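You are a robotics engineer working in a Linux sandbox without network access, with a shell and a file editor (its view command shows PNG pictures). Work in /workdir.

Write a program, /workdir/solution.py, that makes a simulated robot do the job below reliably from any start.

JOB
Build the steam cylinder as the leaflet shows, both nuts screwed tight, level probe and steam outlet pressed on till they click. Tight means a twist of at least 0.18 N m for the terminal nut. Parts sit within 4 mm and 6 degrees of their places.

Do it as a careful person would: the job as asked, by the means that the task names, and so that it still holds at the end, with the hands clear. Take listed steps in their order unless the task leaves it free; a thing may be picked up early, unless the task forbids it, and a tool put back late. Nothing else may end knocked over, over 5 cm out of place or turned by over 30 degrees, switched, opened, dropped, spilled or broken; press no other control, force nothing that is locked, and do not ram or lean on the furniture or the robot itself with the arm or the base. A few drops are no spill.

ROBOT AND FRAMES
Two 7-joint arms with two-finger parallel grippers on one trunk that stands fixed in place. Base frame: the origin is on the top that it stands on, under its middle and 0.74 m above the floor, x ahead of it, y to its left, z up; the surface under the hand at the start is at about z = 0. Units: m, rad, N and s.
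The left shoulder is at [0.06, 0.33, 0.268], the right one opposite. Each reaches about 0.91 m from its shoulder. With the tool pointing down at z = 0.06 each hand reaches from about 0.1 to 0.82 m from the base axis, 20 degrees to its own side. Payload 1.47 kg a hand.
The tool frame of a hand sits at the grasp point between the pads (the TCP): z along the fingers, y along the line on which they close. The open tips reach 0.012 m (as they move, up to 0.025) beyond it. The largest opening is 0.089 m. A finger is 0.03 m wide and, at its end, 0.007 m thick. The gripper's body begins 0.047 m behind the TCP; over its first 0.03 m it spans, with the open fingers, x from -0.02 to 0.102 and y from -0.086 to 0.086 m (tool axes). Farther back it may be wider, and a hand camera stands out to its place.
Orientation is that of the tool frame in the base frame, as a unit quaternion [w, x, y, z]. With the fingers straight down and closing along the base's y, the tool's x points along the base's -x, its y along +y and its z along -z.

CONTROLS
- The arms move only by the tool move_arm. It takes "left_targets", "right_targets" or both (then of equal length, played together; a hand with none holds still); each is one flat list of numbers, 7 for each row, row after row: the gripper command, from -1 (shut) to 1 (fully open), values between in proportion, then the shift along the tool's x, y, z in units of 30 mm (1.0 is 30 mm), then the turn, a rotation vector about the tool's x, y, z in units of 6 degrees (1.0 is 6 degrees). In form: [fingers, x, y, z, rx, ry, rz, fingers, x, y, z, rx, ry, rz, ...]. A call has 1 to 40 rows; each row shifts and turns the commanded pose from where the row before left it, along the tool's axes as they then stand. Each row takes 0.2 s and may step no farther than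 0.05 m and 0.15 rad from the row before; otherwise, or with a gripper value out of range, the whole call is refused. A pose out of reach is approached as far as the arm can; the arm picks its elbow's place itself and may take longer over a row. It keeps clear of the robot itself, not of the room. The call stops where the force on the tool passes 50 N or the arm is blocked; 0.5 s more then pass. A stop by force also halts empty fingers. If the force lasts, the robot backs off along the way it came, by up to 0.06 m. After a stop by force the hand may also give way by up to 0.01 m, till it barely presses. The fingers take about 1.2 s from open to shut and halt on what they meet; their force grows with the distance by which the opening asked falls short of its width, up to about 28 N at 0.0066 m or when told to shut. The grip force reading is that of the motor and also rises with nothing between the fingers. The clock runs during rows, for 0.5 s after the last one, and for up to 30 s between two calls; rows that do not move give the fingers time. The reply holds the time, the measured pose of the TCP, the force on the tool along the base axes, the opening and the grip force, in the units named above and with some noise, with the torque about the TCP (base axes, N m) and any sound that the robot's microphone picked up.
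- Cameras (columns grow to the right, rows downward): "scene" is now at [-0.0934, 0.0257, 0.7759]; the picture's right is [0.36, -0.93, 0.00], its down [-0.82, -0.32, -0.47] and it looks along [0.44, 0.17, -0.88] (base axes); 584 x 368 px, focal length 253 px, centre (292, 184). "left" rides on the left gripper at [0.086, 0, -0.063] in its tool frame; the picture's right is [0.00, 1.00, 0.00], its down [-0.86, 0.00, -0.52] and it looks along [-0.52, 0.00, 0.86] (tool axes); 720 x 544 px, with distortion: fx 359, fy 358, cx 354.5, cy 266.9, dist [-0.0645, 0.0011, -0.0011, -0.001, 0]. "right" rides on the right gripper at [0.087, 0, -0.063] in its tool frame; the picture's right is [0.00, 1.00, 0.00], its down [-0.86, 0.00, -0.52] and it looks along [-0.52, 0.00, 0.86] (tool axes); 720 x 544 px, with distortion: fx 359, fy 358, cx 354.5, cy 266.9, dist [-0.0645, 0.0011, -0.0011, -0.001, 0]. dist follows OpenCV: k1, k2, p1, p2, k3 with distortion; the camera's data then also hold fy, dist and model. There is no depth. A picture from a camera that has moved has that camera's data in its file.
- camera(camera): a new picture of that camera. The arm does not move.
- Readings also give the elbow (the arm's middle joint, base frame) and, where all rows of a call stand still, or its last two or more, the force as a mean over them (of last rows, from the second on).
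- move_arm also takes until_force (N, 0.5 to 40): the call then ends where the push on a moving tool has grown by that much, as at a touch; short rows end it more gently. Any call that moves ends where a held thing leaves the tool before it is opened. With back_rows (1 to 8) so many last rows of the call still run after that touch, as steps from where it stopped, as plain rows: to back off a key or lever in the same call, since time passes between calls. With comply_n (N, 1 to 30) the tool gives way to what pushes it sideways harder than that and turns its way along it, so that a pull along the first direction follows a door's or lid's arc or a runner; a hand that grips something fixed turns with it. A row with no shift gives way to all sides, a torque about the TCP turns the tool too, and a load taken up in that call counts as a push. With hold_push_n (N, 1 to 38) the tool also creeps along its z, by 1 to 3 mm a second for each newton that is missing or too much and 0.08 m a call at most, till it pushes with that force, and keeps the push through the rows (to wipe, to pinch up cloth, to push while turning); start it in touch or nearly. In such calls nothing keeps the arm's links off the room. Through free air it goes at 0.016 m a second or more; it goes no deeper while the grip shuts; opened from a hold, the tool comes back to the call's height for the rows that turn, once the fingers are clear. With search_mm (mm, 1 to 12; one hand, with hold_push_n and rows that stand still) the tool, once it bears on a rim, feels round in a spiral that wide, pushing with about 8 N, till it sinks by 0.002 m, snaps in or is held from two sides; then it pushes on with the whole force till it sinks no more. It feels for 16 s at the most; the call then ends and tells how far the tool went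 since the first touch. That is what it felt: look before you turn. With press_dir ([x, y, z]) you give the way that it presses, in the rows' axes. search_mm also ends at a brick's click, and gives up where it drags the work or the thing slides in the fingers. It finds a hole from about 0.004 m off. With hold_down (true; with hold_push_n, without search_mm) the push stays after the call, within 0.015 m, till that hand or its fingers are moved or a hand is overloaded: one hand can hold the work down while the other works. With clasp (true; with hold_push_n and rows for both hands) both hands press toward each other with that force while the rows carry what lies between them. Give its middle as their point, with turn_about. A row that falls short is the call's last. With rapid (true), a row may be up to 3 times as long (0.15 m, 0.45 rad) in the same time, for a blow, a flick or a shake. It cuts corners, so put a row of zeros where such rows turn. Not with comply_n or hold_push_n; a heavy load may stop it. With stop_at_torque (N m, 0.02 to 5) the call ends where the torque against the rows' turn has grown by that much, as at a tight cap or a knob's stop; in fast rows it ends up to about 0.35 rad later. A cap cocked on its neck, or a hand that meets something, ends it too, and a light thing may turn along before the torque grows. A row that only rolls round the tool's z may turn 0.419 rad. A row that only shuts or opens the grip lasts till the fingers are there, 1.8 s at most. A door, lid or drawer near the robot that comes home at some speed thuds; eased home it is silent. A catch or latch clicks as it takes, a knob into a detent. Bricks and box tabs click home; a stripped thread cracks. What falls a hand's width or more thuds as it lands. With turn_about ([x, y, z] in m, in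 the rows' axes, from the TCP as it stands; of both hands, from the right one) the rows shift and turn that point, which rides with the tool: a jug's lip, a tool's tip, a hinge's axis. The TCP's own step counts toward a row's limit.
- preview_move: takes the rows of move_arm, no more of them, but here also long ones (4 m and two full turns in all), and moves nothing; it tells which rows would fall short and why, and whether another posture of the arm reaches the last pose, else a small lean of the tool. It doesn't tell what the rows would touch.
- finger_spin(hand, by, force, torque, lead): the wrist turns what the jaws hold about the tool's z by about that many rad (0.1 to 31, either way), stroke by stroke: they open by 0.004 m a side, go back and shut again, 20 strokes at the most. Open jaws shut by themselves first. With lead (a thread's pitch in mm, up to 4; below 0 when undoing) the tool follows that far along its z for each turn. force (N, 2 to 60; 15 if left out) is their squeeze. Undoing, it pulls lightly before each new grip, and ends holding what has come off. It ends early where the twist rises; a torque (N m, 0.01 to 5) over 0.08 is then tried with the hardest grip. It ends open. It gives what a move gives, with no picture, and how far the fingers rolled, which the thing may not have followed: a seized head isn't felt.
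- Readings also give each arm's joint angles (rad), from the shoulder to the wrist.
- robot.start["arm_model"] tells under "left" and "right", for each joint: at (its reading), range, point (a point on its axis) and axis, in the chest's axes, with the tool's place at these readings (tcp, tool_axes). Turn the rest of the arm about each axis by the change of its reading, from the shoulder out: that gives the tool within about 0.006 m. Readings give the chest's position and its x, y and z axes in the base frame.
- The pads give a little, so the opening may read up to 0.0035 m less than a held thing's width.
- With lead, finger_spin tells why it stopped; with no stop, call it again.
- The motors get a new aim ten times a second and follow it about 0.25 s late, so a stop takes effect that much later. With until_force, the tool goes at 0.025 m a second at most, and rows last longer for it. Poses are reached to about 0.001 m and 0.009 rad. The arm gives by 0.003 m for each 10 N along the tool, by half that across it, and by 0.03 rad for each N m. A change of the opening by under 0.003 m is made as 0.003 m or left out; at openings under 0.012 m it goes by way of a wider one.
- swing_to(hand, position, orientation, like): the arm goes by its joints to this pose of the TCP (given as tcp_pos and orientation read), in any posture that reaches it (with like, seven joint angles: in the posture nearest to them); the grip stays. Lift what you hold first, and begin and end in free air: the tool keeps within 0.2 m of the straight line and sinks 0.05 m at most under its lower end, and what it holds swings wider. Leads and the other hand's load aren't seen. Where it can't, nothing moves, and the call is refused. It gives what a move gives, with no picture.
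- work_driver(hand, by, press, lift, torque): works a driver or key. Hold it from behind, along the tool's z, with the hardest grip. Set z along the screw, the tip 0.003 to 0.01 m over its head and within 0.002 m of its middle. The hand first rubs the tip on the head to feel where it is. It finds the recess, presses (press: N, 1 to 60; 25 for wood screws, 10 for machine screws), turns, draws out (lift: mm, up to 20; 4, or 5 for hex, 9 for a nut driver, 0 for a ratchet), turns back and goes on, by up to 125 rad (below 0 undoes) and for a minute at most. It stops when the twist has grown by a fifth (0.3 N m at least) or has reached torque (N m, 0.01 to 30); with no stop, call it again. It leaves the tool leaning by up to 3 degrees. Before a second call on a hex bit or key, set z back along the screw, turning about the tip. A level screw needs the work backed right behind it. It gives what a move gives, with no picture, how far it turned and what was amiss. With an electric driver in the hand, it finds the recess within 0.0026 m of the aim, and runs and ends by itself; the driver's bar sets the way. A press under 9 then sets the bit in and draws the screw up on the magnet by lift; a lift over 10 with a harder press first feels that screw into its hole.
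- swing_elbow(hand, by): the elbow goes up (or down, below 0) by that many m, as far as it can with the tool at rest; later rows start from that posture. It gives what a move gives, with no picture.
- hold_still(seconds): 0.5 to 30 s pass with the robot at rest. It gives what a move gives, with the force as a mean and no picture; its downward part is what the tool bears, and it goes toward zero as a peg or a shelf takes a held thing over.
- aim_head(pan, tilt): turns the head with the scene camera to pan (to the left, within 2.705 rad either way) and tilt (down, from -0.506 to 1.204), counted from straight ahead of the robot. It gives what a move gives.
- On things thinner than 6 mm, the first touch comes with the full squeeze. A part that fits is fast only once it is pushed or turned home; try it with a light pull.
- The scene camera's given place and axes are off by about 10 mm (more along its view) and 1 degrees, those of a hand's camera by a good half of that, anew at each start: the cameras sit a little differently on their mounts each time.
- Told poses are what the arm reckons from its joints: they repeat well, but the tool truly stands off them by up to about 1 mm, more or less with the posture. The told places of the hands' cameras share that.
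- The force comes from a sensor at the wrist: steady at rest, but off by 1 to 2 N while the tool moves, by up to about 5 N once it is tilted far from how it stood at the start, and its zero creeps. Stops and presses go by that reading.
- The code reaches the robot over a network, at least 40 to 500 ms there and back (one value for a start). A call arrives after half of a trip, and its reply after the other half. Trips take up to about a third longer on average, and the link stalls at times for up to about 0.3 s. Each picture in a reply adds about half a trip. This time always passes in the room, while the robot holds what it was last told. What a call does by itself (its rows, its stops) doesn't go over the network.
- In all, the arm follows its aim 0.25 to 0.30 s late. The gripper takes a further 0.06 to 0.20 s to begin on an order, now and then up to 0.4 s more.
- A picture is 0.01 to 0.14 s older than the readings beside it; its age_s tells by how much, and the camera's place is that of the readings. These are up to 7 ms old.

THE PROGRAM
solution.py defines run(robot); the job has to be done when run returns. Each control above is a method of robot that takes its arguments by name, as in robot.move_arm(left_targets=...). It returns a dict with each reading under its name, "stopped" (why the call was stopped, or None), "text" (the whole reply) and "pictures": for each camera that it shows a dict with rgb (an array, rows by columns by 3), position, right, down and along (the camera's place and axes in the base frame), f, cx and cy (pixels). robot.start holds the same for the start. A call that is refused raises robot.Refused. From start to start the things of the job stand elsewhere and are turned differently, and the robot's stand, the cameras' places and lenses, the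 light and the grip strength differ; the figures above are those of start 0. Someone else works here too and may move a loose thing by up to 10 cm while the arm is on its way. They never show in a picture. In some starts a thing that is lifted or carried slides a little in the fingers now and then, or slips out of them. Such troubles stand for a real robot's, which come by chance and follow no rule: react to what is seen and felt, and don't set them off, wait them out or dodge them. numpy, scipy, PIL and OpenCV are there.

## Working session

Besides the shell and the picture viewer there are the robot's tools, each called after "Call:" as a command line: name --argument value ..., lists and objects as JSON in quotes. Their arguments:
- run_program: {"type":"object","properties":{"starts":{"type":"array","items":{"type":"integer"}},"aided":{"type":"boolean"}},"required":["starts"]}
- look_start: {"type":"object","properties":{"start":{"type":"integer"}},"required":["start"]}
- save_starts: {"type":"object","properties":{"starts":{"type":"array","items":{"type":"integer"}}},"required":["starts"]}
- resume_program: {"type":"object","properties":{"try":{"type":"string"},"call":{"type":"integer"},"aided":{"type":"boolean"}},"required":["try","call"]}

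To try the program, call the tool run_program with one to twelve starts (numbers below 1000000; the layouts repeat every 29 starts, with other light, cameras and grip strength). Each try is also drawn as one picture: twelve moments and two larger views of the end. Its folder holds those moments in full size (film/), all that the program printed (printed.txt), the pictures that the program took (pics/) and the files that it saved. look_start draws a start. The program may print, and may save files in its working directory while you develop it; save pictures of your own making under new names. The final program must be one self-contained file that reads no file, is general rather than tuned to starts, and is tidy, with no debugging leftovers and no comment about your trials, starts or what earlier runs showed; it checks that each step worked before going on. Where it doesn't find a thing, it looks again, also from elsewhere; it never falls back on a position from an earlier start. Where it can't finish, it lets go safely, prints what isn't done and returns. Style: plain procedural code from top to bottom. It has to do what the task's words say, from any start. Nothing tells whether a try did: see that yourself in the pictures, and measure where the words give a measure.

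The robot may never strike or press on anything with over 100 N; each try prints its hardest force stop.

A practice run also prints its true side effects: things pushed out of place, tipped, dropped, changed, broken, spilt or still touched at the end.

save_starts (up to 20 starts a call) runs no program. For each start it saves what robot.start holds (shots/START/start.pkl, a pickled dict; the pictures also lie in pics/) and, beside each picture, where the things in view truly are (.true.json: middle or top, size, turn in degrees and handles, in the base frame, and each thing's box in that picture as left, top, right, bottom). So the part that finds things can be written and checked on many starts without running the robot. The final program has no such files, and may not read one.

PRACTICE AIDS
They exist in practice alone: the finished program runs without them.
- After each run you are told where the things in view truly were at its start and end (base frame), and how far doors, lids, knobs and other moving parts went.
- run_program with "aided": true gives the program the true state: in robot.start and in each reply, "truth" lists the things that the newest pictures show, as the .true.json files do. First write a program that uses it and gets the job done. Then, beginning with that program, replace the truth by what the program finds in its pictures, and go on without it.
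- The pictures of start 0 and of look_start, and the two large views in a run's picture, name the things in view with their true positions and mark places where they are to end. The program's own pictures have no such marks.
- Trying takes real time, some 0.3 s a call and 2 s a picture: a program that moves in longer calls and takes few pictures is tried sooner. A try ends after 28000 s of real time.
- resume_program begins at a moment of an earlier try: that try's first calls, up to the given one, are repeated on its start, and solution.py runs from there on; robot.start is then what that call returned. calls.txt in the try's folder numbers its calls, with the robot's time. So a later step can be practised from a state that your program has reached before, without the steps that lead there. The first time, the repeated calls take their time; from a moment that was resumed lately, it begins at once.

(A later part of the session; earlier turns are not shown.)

```bash
cd /workdir; cat > tab.py <<'E'
import json,glob
def load(s):
    th={}
    seen=[]
    for c in ['scene','left','right']:
        for t in json.load(open(f'shots/{s}/pics/000_{c}.true.json'))['things']:
            key=(t['name'],tuple(t['centre']))
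            if key in seen: continue
            seen.append(key)
            th.setdefault(t['name'],[]).append(t)
    return th
if __name__=='__main__':
  for s in range(29):
    th=load(s)
    sh=th['cylinder shell'][0]['centre']
    o='%2d sh %.3f %.3f|'%(s,sh[0],sh[1])
    for n,a in (('tall strainer','S'),('terminal nut','N'),('level probe','P'),('steam outlet','O'),('cylinder leaflet','L')):
        for t in th.get(n,[]):
            o+=' %s(%4.0f %4.0f z%3.0f y%4.0f t%3d)'%(a,1000*(t['centre'][0]-sh[0]),1000*(t['centre'][1]-sh[1]),1000*t['centre'][2],t.get('yaw'),t.get('tilt'))
    print(o)
    fx=[]
    for n in ('electrode','spacer bar','rim gasket','cylinder lid','sealing washer'):
        for t in th.get(n,[]):
            fx.append((round(t['centre'][0]-sh[0],3),round(t['centre'][1]-sh[1],3),t['centre'][2],t['yaw'],t['tilt']))
    if s==0: f0=fx
    if fx!=f0: print('    DIFF',fx)
    k=[k for k in th if k not in ('tall strainer','electrode','spacer bar','rim gasket','cylinder lid','sealing washer','terminal nut','level probe','steam outlet','cylinder shell','cylinder kit board','cylinder leaflet','blue work t-shirt','white laundry tote')]
    if k: print('   ',k)
E
python3 tab.py
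```

```text
 0 sh 0.355 0.180| S( 102 -338 z 66 y 125 t  0) N(-158  -99 z 19 y-178 t  0) N( -77 -208 z 19 y-131 t  0) P(-158 -262 z 20 y  41 t 90) O(-146 -323 z 27 y 124 t101) L( 287  205 z133 y -90 t  0)
 1 sh 0.355 0.130| S( 104 -118 z 66 y   2 t  0) N( -69 -338 z 19 y -99 t  0) N(-181  -32 z 13 y  75 t 90) P( -64 -394 z 20 y  64 t 90) O(-160 -260 z 27 y-143 t101) L( 282  215 z133 y -90 t  0)
 2 sh 0.355 0.180| S(  42 -303 z 66 y -64 t  0) N(-138 -359 z 19 y-109 t  0) N(-168 -105 z 19 y-145 t  0) P(-154 -242 z 20 y -38 t 90) O(-131 -194 z 27 y -84 t101) L( 287  203 z133 y -89 t  0)
 3 sh 0.355 0.180| S( 115 -267 z 66 y  16 t  0) N( -82 -130 z 19 y  -9 t  0) N(-128 -347 z 19 y -71 t  0) P(-184 -306 z  8 y-161 t 90) O(-149 -108 z 27 y-106 t101)
 4 sh 0.355 0.230| S( 145 -252 z 66 y-155 t  0) N(-143 -122 z 19 y-131 t  0) N(-198 -226 z  7 y -44 t180) P( -60 -327 z 20 y  86 t 90) O(-157 -287 z 27 y  62 t101) L( 289  173 z133 y -89 t  0)
 5 sh 0.355 0.130| S(   7 -398 z 66 y  14 t  0) N(-111 -103 z 19 y  41 t  0) N(-145 -202 z 19 y -89 t  0) P( -45 -359 z 20 y -35 t 90) O(-176 -271 z 22 y  63 t 76)
 6 sh 0.355 0.180| S( 142 -236 z 66 y   8 t  0) N( -15 -350 z 19 y 167 t  0) N( -95 -297 z 19 y 177 t  0) P(-139 -348 z 20 y  -8 t 90) O( -82 -380 z 27 y 177 t101) L( 283  202 z133 y -90 t  0)
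 7 sh 0.355 0.180| S( 226 -105 z 15 y -89 t 90) N(-133 -341 z 19 y -97 t  0) N( -72 -353 z 19 y-112 t  0) P( -18 -258 z 20 y -61 t 90) O(-130 -163 z 27 y -81 t101) L( 286  187 z133 y -91 t  0)
 8 sh 0.355 0.180| S(  41 -314 z 66 y 178 t  0) N(-155 -253 z 19 y  36 t  0) N( -41 -337 z 19 y  34 t  0) P( -67 -176 z 20 y   0 t 90) O(-166 -137 z 26 y -39 t106) L( 288  260 z133 y -91 t  0)
 9 sh 0.355 0.180| S(  76 -377 z 66 y-156 t  0) N(-134 -294 z 19 y  11 t  0) N( -97 -242 z 19 y 165 t  0) P(-138 -337 z 20 y  55 t 90) O( -27 -263 z 27 y-103 t101)
10 sh 0.355 0.080| S( 144  -97 z 66 y-151 t  0) N( -76 -315 z 19 y-163 t  0) N( -48 -117 z 19 y -61 t  0) P(-138 -374 z 20 y  -2 t 90) O(-223 -214 z 15 y-177 t101) L( 284  223 z133 y -89 t  0)
11 sh 0.355 0.080| S( 165 -230 z 66 y-167 t  0) N(-178 -353 z 12 y -62 t 61) N(-148 -143 z 19 y-117 t  0) P(-101 -388 z 20 y  15 t 90) O(-110 -327 z 27 y 143 t101) L( 282  215 z133 y -90 t  0)
12 sh 0.355 0.180| S( 155 -114 z 66 y  45 t  0) N( -81 -383 z 19 y 162 t  0) N(-205 -341 z  7 y -91 t180) P( -54 -255 z 20 y   1 t 90) O(-109 -237 z 27 y  89 t101) L( 282  215 z133 y -90 t  0)
13 sh 0.355 0.180| S( 126 -277 z 66 y 166 t  0) N( -87 -144 z 19 y-143 t  0) N(-148 -265 z 19 y   0 t  0) P(-146 -325 z 20 y -57 t 90) O(-142 -212 z 27 y  62 t101) L( 284  231 z133 y -90 t  0)
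14 sh 0.355 0.080| S( 132 -360 z 66 y 124 t  0) N( -73 -301 z 19 y -61 t  0) N(-133 -102 z 19 y 135 t  0) P(-147 -179 z 20 y -95 t 90) O( -58 -370 z 27 y-114 t101)
15 sh 0.355 0.130| S(  -8 -361 z 66 y 146 t  0) N( -78 -198 z 19 y -54 t  0) N(-147  -92 z 19 y-113 t  0) P(-135 -197 z 20 y  47 t 90) O(-176 -287 z 22 y-105 t127)
16 sh 0.355 0.130| S( 110 -337 z 66 y 148 t  0) N( -62 -111 z 19 y-169 t  0) N( -59 -352 z 19 y 105 t  0) P(-174 -215 z 14 y-125 t104) O(-237 -183 z 15 y  81 t101)
17 sh 0.355 0.080| S( 156 -161 z 66 y 153 t  0) N( -59 -114 z 19 y  35 t  0) N(-130 -101 z 19 y-122 t  0) P(-185 -305 z  8 y 179 t 90) O(-130 -230 z 27 y 117 t101) L( 282  215 z133 y -90 t  0)
18 sh 0.355 0.180| S( 117 -116 z 66 y  62 t  0) N( -17 -118 z 19 y  57 t  0) N( -24 -393 z 19 y -43 t  0) P(-167 -261 z 20 y  81 t 90) O( -85 -252 z 27 y -80 t101)
19 sh 0.355 0.180| S(  88 -362 z 66 y  93 t  0) N(-115 -143 z 19 y -47 t  0) N(-178   56 z 12 y -41 t 60) P( -43 -259 z 20 y  58 t 90) O( -57 -398 z 27 y -40 t101) L( 288  254 z133 y -89 t  0)
    ['red lead']
20 sh 0.355 0.230| S( 156 -338 z 66 y-161 t  0) N( -30 -113 z 19 y 176 t  0) N(-153 -183 z 19 y -13 t  0) P( -50 -389 z 20 y-166 t 90) O(-141 -262 z 27 y  95 t101) L( 282  215 z133 y -90 t  0)
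    ['red lead']
21 sh 0.355 0.180| S( 124  -26 z 66 y -97 t  0) N( -80 -222 z 19 y-126 t  0) N( -37 -343 z 19 y  -4 t  0) P(-148 -349 z 20 y  -7 t 90) O(-116 -304 z 27 y-176 t101)
22 sh 0.355 0.180| S( 112 -279 z 66 y -52 t  0) N(-132 -185 z 19 y-161 t  0) N( -61 -367 z 19 y-113 t  0) P(-169  -42 z 20 y  39 t 90) O(-157 -252 z 27 y 116 t101) L( 282  215 z133 y -90 t  0)
23 sh 0.355 0.180| S( 116  -45 z 66 y -47 t  0) N(-154 -317 z 19 y-165 t  0) N( -80 -265 z 19 y  93 t  0) P( -71 -212 z 20 y 110 t 90) O(-155 -232 z 27 y  34 t101)
24 sh 0.355 0.180| S( 124 -352 z 66 y  28 t  0) N(-131 -328 z 19 y-169 t  0) N(-126 -239 z 19 y-166 t  0) P( -79 -277 z 20 y -43 t 90) O( -93 -396 z 27 y -61 t101) L( 284  223 z133 y -91 t  0)
25 sh 0.355 0.180| S( 118 -273 z 66 y -70 t  0) N(-179 -295 z 13 y  94 t 69) N(-106 -270 z 19 y -73 t  0) P(-144 -212 z 20 y   0 t 90) O( -95 -129 z 27 y-124 t101)
    DIFF [(0.075, -0.162, 0.092, -90.0, 1), (0.075, -0.227, 0.092, -90.0, 1), (-0.13, 0.0, 0.027, -90.0, 0), (-0.085, 0.19, 0.025, -90.0, 0), (0.094, 0.212, 0.024, -179.0, 0), (-0.035, -0.16, 0.024, -90.0, 0), (-0.035, -0.22, 0.024, -90.0, 0)]
26 sh 0.355 0.180| S(  66 -275 z 66 y  83 t  0) N(-164 -238 z 19 y 138 t  0) N( -45 -346 z 19 y  54 t  0) P(-141 -116 z 20 y  35 t 90) O( -95 -217 z 27 y -73 t101) L( 282  215 z133 y -90 t  0)
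    DIFF [(0.075, -0.162, 0.092, -90.0, 1), (0.075, -0.227, 0.092, -90.0, 1), (-0.13, 0.0, 0.027, -90.0, 0), (-0.085, 0.19, 0.025, -90.0, 0), (0.092, 0.174, 0.024, -87.0, 0), (-0.035, -0.16, 0.024, -90.0, 0), (-0.035, -0.22, 0.024, -90.0, 0)]
27 sh 0.355 0.180| S( 155 -122 z 66 y 158 t  0) N(-128 -262 z 19 y -60 t  0) N( -16 -356 z 19 y -55 t  0) P(-192 -313 z  8 y 173 t 90) O(-229 -129 z 15 y -13 t101) L( 282  215 z133 y -90 t  0)
28 sh 0.355 0.180| S( 140 -284 z 66 y  37 t  0) N( -99 -196 z 19 y  21 t  0) N(-179 -330 z 13 y  89 t 90) P( -94 -304 z 20 y  26 t 90) O( -81 -386 z 27 y   4 t101) L( 290  268 z133 y -91 t  0)
```

```bash
cd /workdir; mkdir -p v; python3 -c "
import cv2, pickle, numpy as np
ims=[]
for s in [0,1,7,25]:
    d=pickle.load(open(f'shots/{s}/start.pkl','rb'))
    print(s,d['left_tcp_pos'],d['right_tcp_pos'],d['head pan, tilt'], d['pictures']['scene']['position'], d['pictures']['scene']['f'], d['pictures']['left']['f'],d['pictures']['left']['dist'])
    ims.append(cv2.resize(d['pictures']['scene']['rgb'][:,:,::-1],None,fx=1.6,fy=1.6,interpolation=cv2.INTER_CUBIC))
cv2.imwrite('v/a.png',np.vstack([np.hstack(ims[:2]),np.hstack(ims[2:])]))
"
```

```text
0 [0.3411, 0.1922, 0.3556] [0.3763, -0.1086, 0.3908] [0.367, 1.082] [-0.0934  0.0257  0.7759] 252.9 359.0 [-0.0645  0.0011 -0.0011 -0.001   0.    ]
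1 [0.3743, 0.2724, 0.3028] [0.3768, -0.1064, 0.3049] [0.197, 1.068] [-0.0889  0.0142  0.7769] 272.5 359.0 [-0.0645  0.0011 -0.0011 -0.001   0.    ]
7 [0.3859, 0.255, 0.3857] [0.3738, -0.1163, 0.3503] [0.148, 1.016] [-0.0842  0.0113  0.7808] 272.4 359.0 [-0.0645  0.0011 -0.0011 -0.001   0.    ]
25 [0.3541, 0.1672, 0.3303] [0.3821, -0.0831, 0.3129] [0.429, 1.08] [-0.0949  0.0299  0.7761] 226.8 359.0 [-0.0645  0.0011 -0.0011 -0.001   0.    ]
```

View /workdir/v/a.png

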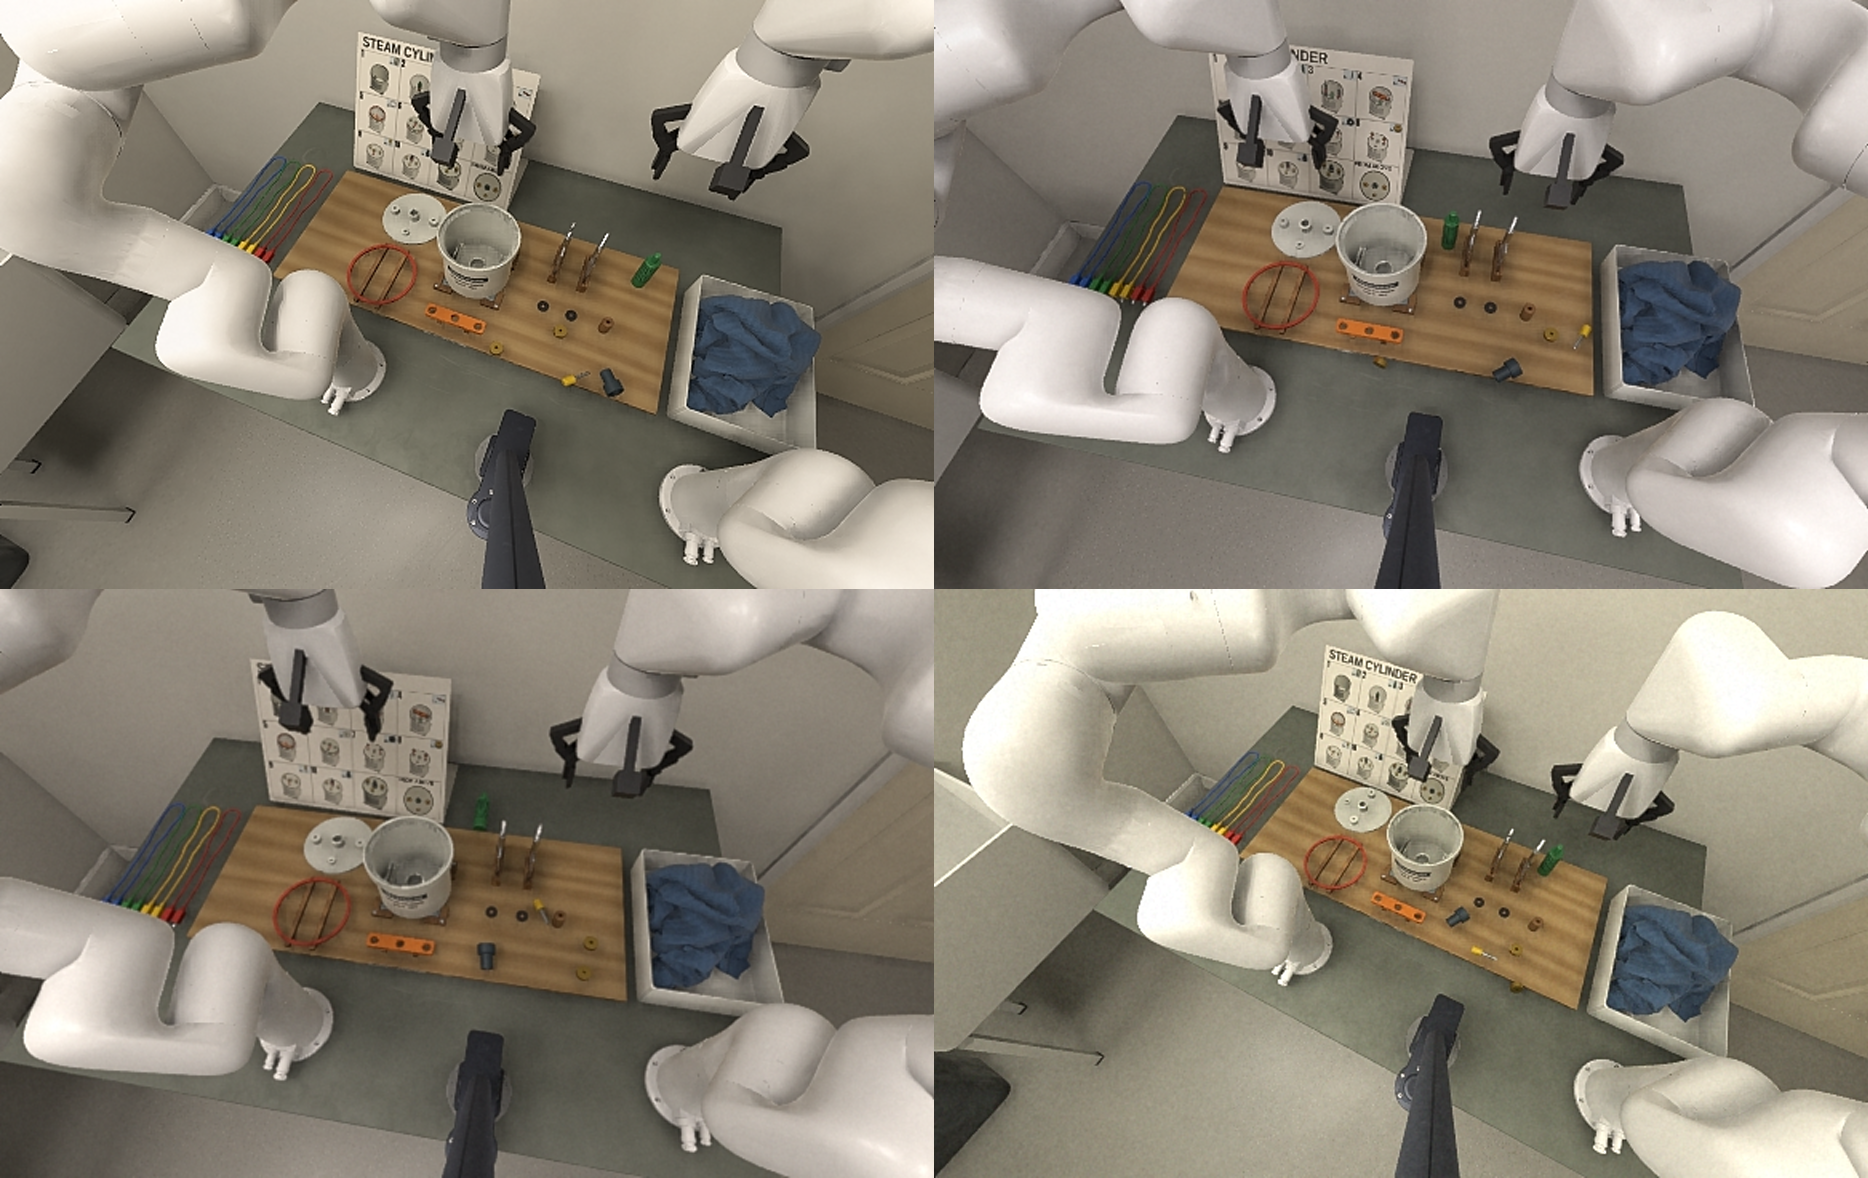

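```bash
cd /workdir; cat > solution.py <<'E'
import numpy as np, os, pickle
from scipy.spatial.transform import Rotation as Rot
DOWN=np.diag([-1.,1.,-1.])
def rz(a): return Rot.from_euler('z',a,degrees=True).as_matrix()
def ry(a): return Rot.from_euler('y',a,degrees=True).as_matrix()
def rx(a): return Rot.from_euler('x',a,degrees=True).as_matrix()
S={}
def pose(h):
    r=S['r']; q=r[h+'_orientation']
    return np.array(r[h+'_tcp_pos']),Rot.from_quat([q[1],q[2],q[3],q[0]]).as_matrix()
def move(robot,h,p,R,g=1,step=0.04,**kw):
    p0,R0=pose(h); p=np.array(p,float)
    rv=Rot.from_matrix(R0.T@R).as_rotvec()
    n=int(max(1,np.ceil(np.linalg.norm(p-p0)/step),np.ceil(np.linalg.norm(rv)/0.14)))
    rows=[];Rk=R0
    for k in range(n):
        rows+=[g,*(Rk.T@(p-p0)/n/0.03),*(rv/n/np.radians(6))]
        Rk=Rk@Rot.from_rotvec(rv/n).as_matrix()
    S['r']=robot.move_arm(**{h+'_targets':[float(x) for x in rows]},**kw)
    p1,R1=pose(h)
    print(h,n,'err',np.round((p1-p)*1000,1),np.round(np.degrees(Rot.from_matrix(R.T@R1).as_rotvec()),2),S['r']['stopped'],list(S['r']['pictures']), S['r']['time_s'])
def run(robot):
    print(os.getcwd(), os.listdir('.'), os.path.exists('/workdir/tab.py'), dir(robot))
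    S['r']=robot.start
    for y,z in [(0.385,0.24),(0.48,0.26),(0.29,0.26),(0.48,0.17),(0.29,0.17)]:
        R=ry(-42)@DOWN
        cam=np.array([0.40 if y==0.385 else 0.46,y,z])
        move(robot,'left',cam-R@np.array([0.086,0,-0.063]),R)
        r=robot.camera(camera='left')
    print(S['r']['text'])
    print(r['text'], list(r))
E
```

```text
(no output)
```

Call:
run_program --starts '[0]' --aided true

```text
start 0: the program ran to its end; ended at 14 s after 10 calls; force stops 0; side effects: none; picture: runs/004_start0/film.png
truly, at the start (base frame, m): tall strainer middle [0.457, -0.158, 0.066], turned 125.0 degrees; electrode middle [0.43, 0.018, 0.092], turned -90.0 degrees; electrode middle [0.43, -0.047, 0.092], turned -90.0 degrees; spacer bar middle [0.225, 0.18, 0.027], turned -90.0 degrees; rim gasket middle [0.27, 0.37, 0.025], turned -90.0 degrees; cylinder lid middle [0.44, 0.37, 0.024], turned -90.0 degrees; sealing washer middle [0.32, 0.02, 0.024], turned -90.0 degrees; sealing washer middle [0.32, -0.04, 0.024], turned -90.0 degrees; terminal nut middle [0.197, 0.081, 0.019], turned -178.0 degrees; terminal nut middle [0.278, -0.028, 0.019], turned -131.0 degrees; level probe middle [0.197, -0.082, 0.02], turned 41.0 degrees; steam outlet middle [0.209, -0.143, 0.027], turned 124.0 degrees; cylinder shell middle [0.355, 0.18, 0.081], turned -90.0 degrees; cylinder kit board middle [0.355, 0.18, 0.024], turned -90.0 degrees; blue work t-shirt middle [0.358, -0.358, 0.048], its own corners (two of the hem, then the upper outer ends) [[0.349, -0.265, 0.009], [0.377, -0.369, 0.006], [0.228, -0.278, 0.016], [0.417, -0.289, 0.005]], the middle of its top edge [0.325, -0.467, 0.009], 12% lying open; cylinder leaflet middle [0.642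, 0.385, 0.133], turned -90.0 degrees
truly, at the end (base frame, m): tall strainer middle [0.457, -0.158, 0.066], turned 125.0 degrees; electrode middle [0.43, 0.018, 0.092], turned -90.0 degrees; electrode middle [0.43, -0.047, 0.092], turned -90.0 degrees; spacer bar middle [0.225, 0.18, 0.027], turned -90.0 degrees; rim gasket middle [0.27, 0.37, 0.025], turned -90.0 degrees; cylinder lid middle [0.44, 0.37, 0.024], turned -90.0 degrees; sealing washer middle [0.32, 0.02, 0.024], turned -90.0 degrees; sealing washer middle [0.32, -0.04, 0.024], turned -90.0 degrees; terminal nut middle [0.197, 0.081, 0.019], turned -178.0 degrees; terminal nut middle [0.278, -0.028, 0.019], turned -131.0 degrees; level probe middle [0.197, -0.082, 0.02], turned 41.0 degrees; steam outlet middle [0.209, -0.143, 0.027], turned 124.0 degrees; cylinder leaflet middle [0.642, 0.385, 0.133], turned -90.0 degrees; cylinder shell middle [0.355, 0.18, 0.081], turned -90.0 degrees; cylinder kit board middle [0.355, 0.18, 0.024], turned -90.0 degrees; blue work t-shirt middle [0.358, -0.358, 0.048], its own corners (two of the hem, then the upper outer ends) [[0.349, -0.265, 0.009], [0.377, -0.369, 0.006], [0.228, -0.278, 0.016], [0.417, -0.289, 0.005]], the middle of its top edge [0.325, -0.467, 0.009], 12% lying open
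/workdir/runs/004_start0 ['.link', 'solution.py', 'printed.txt', 'pics'] True ['Refused', '__class__', '__delattr__', '__dict__', '__dir__', '__doc__', '__eq__', '__firstlineno__', '__format__', '__ge__', '__getattr__', '__getattribute__', '__getstate__', '__gt__', '__hash__', '__init__', '__init_subclass__', '__le__', '__lt__', '__module__', '__ne__', '__new__', '__reduce__', '__reduce_ex__', '__repr__', '__setattr__', '__sizeof__', '__static_attributes__', '__str__', '__subclasshook__', '__weakref__', '_answer', '_n', 'start']
left 7 err [ 0.2 -0.1 -0.5] [ 0.21  0.16 -0.08] None [] 2.2
left 3 err [0.  0.8 0.3] [-0.11 -0.2   0.04] None [] 4.1
left 5 err [ 0.  -0.8  0.8] [-0.36 -0.09  0.02] None [] 7.1
left 6 err [ 1.2 -0.4 -0.7] [ 0.3  -0.2   0.13] None [] 10.2
left 5 err [-0.4  0.7  0.1] [-0.15  0.31 -0.07] None [] 13.2
time_s: 13.2
left_tcp_pos: [0.5657, 0.2907, 0.1808]
left_orientation: [0.356, -0.001, 0.935, 0.001]
left_wrist_force: [-0.2, -0.3, -0.2]
left_torque: [0.03, -0.04, 0.03]
left_gripper_width: 0.0889
left_grasp_force: 0.0
left_joint angles: [1.485, -0.408, -1.484, 2.433, -1.658, 0.312, -1.749]
left_elbow: [0.103, 0.4461, 0.5389]
right_tcp_pos: [0.3763, -0.1086, 0.3907]
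right_orientation: [0.001, -0.001, 1.0, 0.001]
right_wrist_force: [-0.2, 0.1, 0.0]
right_torque: [-0.01, -0.02, 0.0]
right_gripper_width: 0.0889
right_grasp_force: 0.0
right_joint angles: [0.958, -0.305, -0.279, 1.871, -0.082, 1.562, -2.454]
right_elbow: [0.0489, -0.371, 0.5631]
left joints allow a turn about the tool's z of: [2.967, -4.887]
chest position: [0.0001, -0.0001, 0.2679]
chest axes: [[1.0, 0.0, 0.0], [0.0, 1.0, 0.0], [0.0, 0.0, 1.0]]
head pan, tilt: [0.367, 1.082]
taken ['stopped', 'text', 'taken', 'truth', 'pictures']
```

```bash
cd /workdir; ls runs/004_start0 runs/004_start0/pics; cat runs/004_start0/calls.txt | cut -c1-200; python3 -c "
import cv2, glob, numpy as np
f=sorted(glob.glob('runs/004_start0/pics/*left.png'))
print(f)
ims=[cv2.imread(x)[::-1,::-1] for x in f[-5:]]
cv2.imwrite('v/a.png',cv2.resize(ims[0],None,fx=2,fy=2,interpolation=cv2.INTER_CUBIC))
cv2.imwrite('v/b.png',np.vstack([np.hstack(ims[1:3]),np.hstack(ims[3:])]))
"
```

```text
runs/004_start0:
calls.txt
film
film.png
pics
printed.txt
solution.py

runs/004_start0/pics:
000_left.json
000_left.png
000_right.json
000_right.png
000_scene.json
000_scene.png
002_left.json
002_left.png
004_left.json
004_left.png
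007_left.json
007_left.png
009_left.json
009_left.png
012_left.json
012_left.png
1 2.2 s move_arm
2 2.5 s camera
3 4.1 s move_arm
4 4.3 s camera
5 7.1 s move_arm
6 7.3 s camera
7 10.2 s move_arm
8 10.5 s camera
9 13.2 s move_arm
10 13.4 s camera
['runs/004_start0/pics/000_left.png', 'runs/004_start0/pics/002_left.png', 'runs/004_start0/pics/004_left.png', 'runs/004_start0/pics/007_left.png', 'runs/004_start0/pics/009_left.png', 'runs/004_start0/pics/012_left.png']
```

View /workdir/v/b.png

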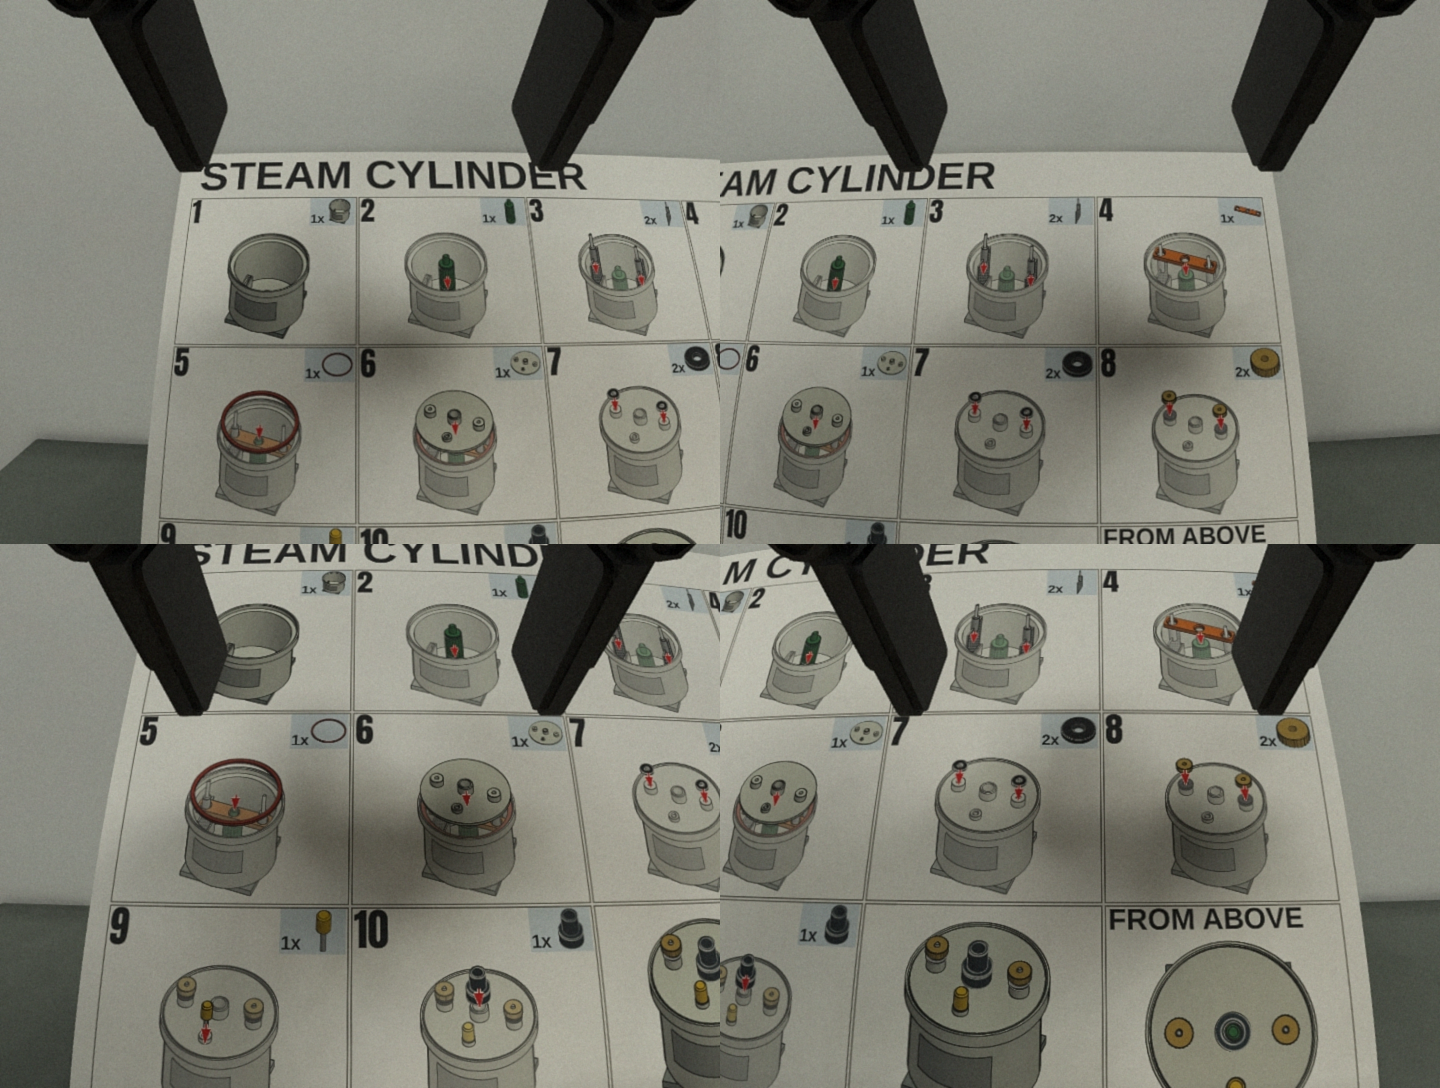

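```bash
cd /workdir; cat > dev.py <<'E'
import numpy as np, os, pickle
from scipy.spatial.transform import Rotation as Rot
DOWN=np.diag([-1.,1.,-1.])
def rz(a): return Rot.from_euler('z',a,degrees=True).as_matrix()
def ry(a): return Rot.from_euler('y',a,degrees=True).as_matrix()
def rx(a): return Rot.from_euler('x',a,degrees=True).as_matrix()
S={}
def pose(h):
    r=S['r']; q=r[h+'_orientation']
    return np.array(r[h+'_tcp_pos']),Rot.from_quat([q[1],q[2],q[3],q[0]]).as_matrix()
def move(robot,h,p,R,g=1,step=0.04,quiet=False,extra=0,**kw):
    p0,R0=pose(h); p=np.array(p,float)
    rv=Rot.from_matrix(R0.T@R).as_rotvec()
    n=int(max(1,np.ceil(np.linalg.norm(p-p0)/step),np.ceil(np.linalg.norm(rv)/0.14)))
    rows=[];Rk=R0
    for k in range(n):
        rows+=[g,*(Rk.T@(p-p0)/n/0.03),*(rv/n/np.radians(6))]
        Rk=Rk@Rot.from_rotvec(rv/n).as_matrix()
    rows+=[g,0,0,0,0,0,0]*extra
    S['r']=robot.move_arm(**{h+'_targets':[float(x) for x in rows]},**kw)
    p1,R1=pose(h)
    if not quiet: print(h,n,'p',np.round(p1*1000,1),'err',np.round((p1-p)*1000,1),np.round(np.degrees(Rot.from_matrix(R.T@R1).as_rotvec()),2),S['r']['stopped'],'F',S['r'][h+'_wrist_force'],'w',S['r'][h+'_gripper_width'],S['r'][h+'_grasp_force'], 't',S['r']['time_s'])
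    return S['r']
CAM=np.array([0.086,0,-0.063]); AL=np.array([-0.52,0,0.856])
def shot(robot,h,name):
    r=robot.camera(camera=h)
    pickle.dump(dict(pic=r['pictures'][h],pose=pose(h) if h!='scene' else None,truth=r.get('truth')),open(name+'.pkl','wb'))
    return r
def view(robot,h,target,dist,tilt,yaw,name,g=1):
    """camera axis tilted by tilt from straight down, heading yaw"""
    R=rz(yaw)@ry(31.2-tilt)@DOWN
    cam=np.array(target)-dist*R@AL
    move(robot,h,cam-R@CAM,R,g,quiet=True)
    return shot(robot,h,name)
E
cat > solution.py <<'E'
import sys; sys.path.insert(0,'/workdir')
from dev import *
def run(robot):
    S['r']=robot.start
    L='left';R='right'
    view(robot,L,[0.355,0.18,0.149],0.16,0,0,'shell0')
    view(robot,L,[0.355,0.18,0.149],0.16,25,0,'shell1')
    view(robot,L,[0.355,0.18,0.149],0.16,25,-90,'shell2')
    view(robot,L,[0.355,0.18,0.12],0.22,55,-45,'shell3')
    move(robot,L,[0.35,0.3,0.28],DOWN)
    view(robot,L,[0.44,0.37,0.02],0.17,5,0,'lid0')
    view(robot,L,[0.44,0.37,0.02],0.17,55,0,'lid1')
    view(robot,L,[0.27,0.37,0.02],0.17,15,0,'gas0')
    view(robot,L,[0.27,0.37,0.02],0.17,55,0,'gas1')
    move(robot,L,[0.3,0.3,0.28],DOWN)
    view(robot,L,[0.225,0.18,0.02],0.16,45,0,'bar1')
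    move(robot,L,[0.3,0.35,0.3],DOWN)
    view(robot,R,[0.43,-0.015,0.12],0.22,30,0,'el0')
    view(robot,R,[0.43,-0.015,0.10],0.24,65,0,'el1')
    move(robot,R,[0.35,-0.1,0.3],DOWN)
    view(robot,R,[0.43,-0.047,0.11],0.24,60,80,'el2')
    move(robot,R,[0.35,-0.1,0.3],DOWN)
    view(robot,R,[0.457,-0.158,0.07],0.19,65,0,'str')
    view(robot,R,[0.31,-0.04,0.02],0.16,55,0,'wash')
    view(robot,R,[0.2,-0.11,0.02],0.15,31,0,'probe')
    view(robot,R,[0.2,-0.11,0.02],0.15,50,45,'probe2')
E
```

```text
(no output)
```

Call:
run_program --starts '[0]' --aided true

```text
start 0: the program ran to its end; ended at 56 s after 37 calls; force stops 0; side effects: none; picture: runs/005_start0/film.png
truly, at the start (base frame, m): tall strainer middle [0.457, -0.158, 0.066], turned 125.0 degrees; electrode middle [0.43, 0.018, 0.092], turned -90.0 degrees; electrode middle [0.43, -0.047, 0.092], turned -90.0 degrees; spacer bar middle [0.225, 0.18, 0.027], turned -90.0 degrees; rim gasket middle [0.27, 0.37, 0.025], turned -90.0 degrees; cylinder lid middle [0.44, 0.37, 0.024], turned -90.0 degrees; sealing washer middle [0.32, 0.02, 0.024], turned -90.0 degrees; sealing washer middle [0.32, -0.04, 0.024], turned -90.0 degrees; terminal nut middle [0.197, 0.081, 0.019], turned -178.0 degrees; terminal nut middle [0.278, -0.028, 0.019], turned -131.0 degrees; level probe middle [0.197, -0.082, 0.02], turned 41.0 degrees; steam outlet middle [0.209, -0.143, 0.027], turned 124.0 degrees; cylinder shell middle [0.355, 0.18, 0.081], turned -90.0 degrees; cylinder kit board middle [0.355, 0.18, 0.024], turned -90.0 degrees; blue work t-shirt middle [0.358, -0.358, 0.048], its own corners (two of the hem, then the upper outer ends) [[0.349, -0.265, 0.009], [0.377, -0.369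, 0.006], [0.228, -0.278, 0.016], [0.417, -0.289, 0.005]], the middle of its top edge [0.325, -0.467, 0.009], 12% lying open; cylinder leaflet middle [0.642, 0.385, 0.133], turned -90.0 degrees
truly, at the end (base frame, m): tall strainer middle [0.457, -0.158, 0.066], turned 125.0 degrees; electrode middle [0.43, 0.018, 0.092], turned -90.0 degrees; electrode middle [0.43, -0.047, 0.092], turned -90.0 degrees; spacer bar middle [0.225, 0.18, 0.027], turned -90.0 degrees; rim gasket middle [0.27, 0.37, 0.025], turned -90.0 degrees; cylinder lid middle [0.44, 0.37, 0.024], turned -90.0 degrees; sealing washer middle [0.32, 0.02, 0.024], turned -90.0 degrees; sealing washer middle [0.32, -0.04, 0.024], turned -90.0 degrees; terminal nut middle [0.197, 0.081, 0.019], turned -178.0 degrees; terminal nut middle [0.278, -0.028, 0.019], turned -131.0 degrees; level probe middle [0.197, -0.082, 0.02], turned 41.0 degrees; steam outlet middle [0.209, -0.143, 0.027], turned 124.0 degrees; white laundry tote middle [0.344, -0.347, 0.038], turned 180.0 degrees; blue work t-shirt middle [0.364, -0.345, 0.046], its own corners (two of the hem, then the upper outer ends) [[0.356, -0.247, 0.009], [0.383, -0.352, 0.006], [0.227, -0.271, 0.016], [0.427, -0.271, 0.005]], the middle of its top edge [0.331, -0.448, 0.009], 12% lying open; cylinder shell middle [0.355, 0.18, 0.081], turned -90.0 degrees; cylinder kit board middle [0.355, 0.18, 0.024], turned -90.0 degrees
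left 7 p [349.8 300.9 279.9] err [-0.2  0.9 -0.1] [ 0.23  0.34 -0.23] None F [0.3, 0.0, 0.1] w 0.0889 0.0 t 14.3
left 6 p [299.  299.2 280.4] err [-1.  -0.8  0.4] [ 0.23 -0.46 -0.23] None F [0.1, 0.0, -0.2] w 0.0889 0.1 t 27.8
left 8 p [300.3 350.6 300.1] err [0.3 0.6 0.1] [0.34 0.   0.  ] None F [0.0, 0.1, 0.1] w 0.0889 0.1 t 32.6
right 5 p [350.3 -99.6 300. ] err [0.3 0.4 0. ] [0.   0.23 0.  ] None F [-0.1, 0.0, -0.3] w 0.0889 0.1 t 38.8
right 10 p [349.7 -99.3 299.5] err [-0.3  0.7 -0.5] [ 0.11 -0.23  0.23] None F [0.1, 0.0, 0.1] w 0.0889 0.1 t 46.7
```

```bash
cd /workdir; cat > mont.py <<'E'
import cv2, pickle, numpy as np, sys
def mont(files,out,cols=2,scale=1.0,crop=None,flip=True):
    ims=[]
    for f in files:
        if isinstance(f,str):
            im=pickle.load(open(f,'rb'))['pic']['rgb'][:,:,::-1] if f.endswith('pkl') else cv2.imread(f)
        else: im=f
        if crop: im=im[crop[1]:crop[3],crop[0]:crop[2]]
        if flip: im=im[::-1,::-1]
        im=cv2.resize(np.ascontiguousarray(im),None,fx=scale,fy=scale,interpolation=cv2.INTER_CUBIC if scale>1 else cv2.INTER_AREA)
        if isinstance(f,str): cv2.putText(im,f.split('/')[-1][:-4],(5,18),0,0.55,(0,255,255),1)
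        ims.append(im)
    H=max(i.shape[0] for i in ims); W=max(i.shape[1] for i in ims)
    ims=[cv2.copyMakeBorder(i,0,H-i.shape[0],0,W-i.shape[1],cv2.BORDER_CONSTANT) for i in ims]
    while len(ims)%cols: ims.append(np.zeros_like(ims[0]))
    cv2.imwrite(out,np.vstack([np.hstack(ims[i:i+cols]) for i in range(0,len(ims),cols)]))
if __name__=='__main__':
    d,out,cols,scale=sys.argv[1:5]
    mont([d+'/'+n+('' if '.' in n else '.pkl') for n in sys.argv[5:]],out,int(cols),float(scale))
E
python3 mont.py runs/005_start0 v/a.png 2 1.2 shell0 shell1 shell2 shell3; python3 mont.py runs/005_start0 v/b.png 2 1.2 lid0 lid1 gas0 gas1
```

```text
(no output)
```

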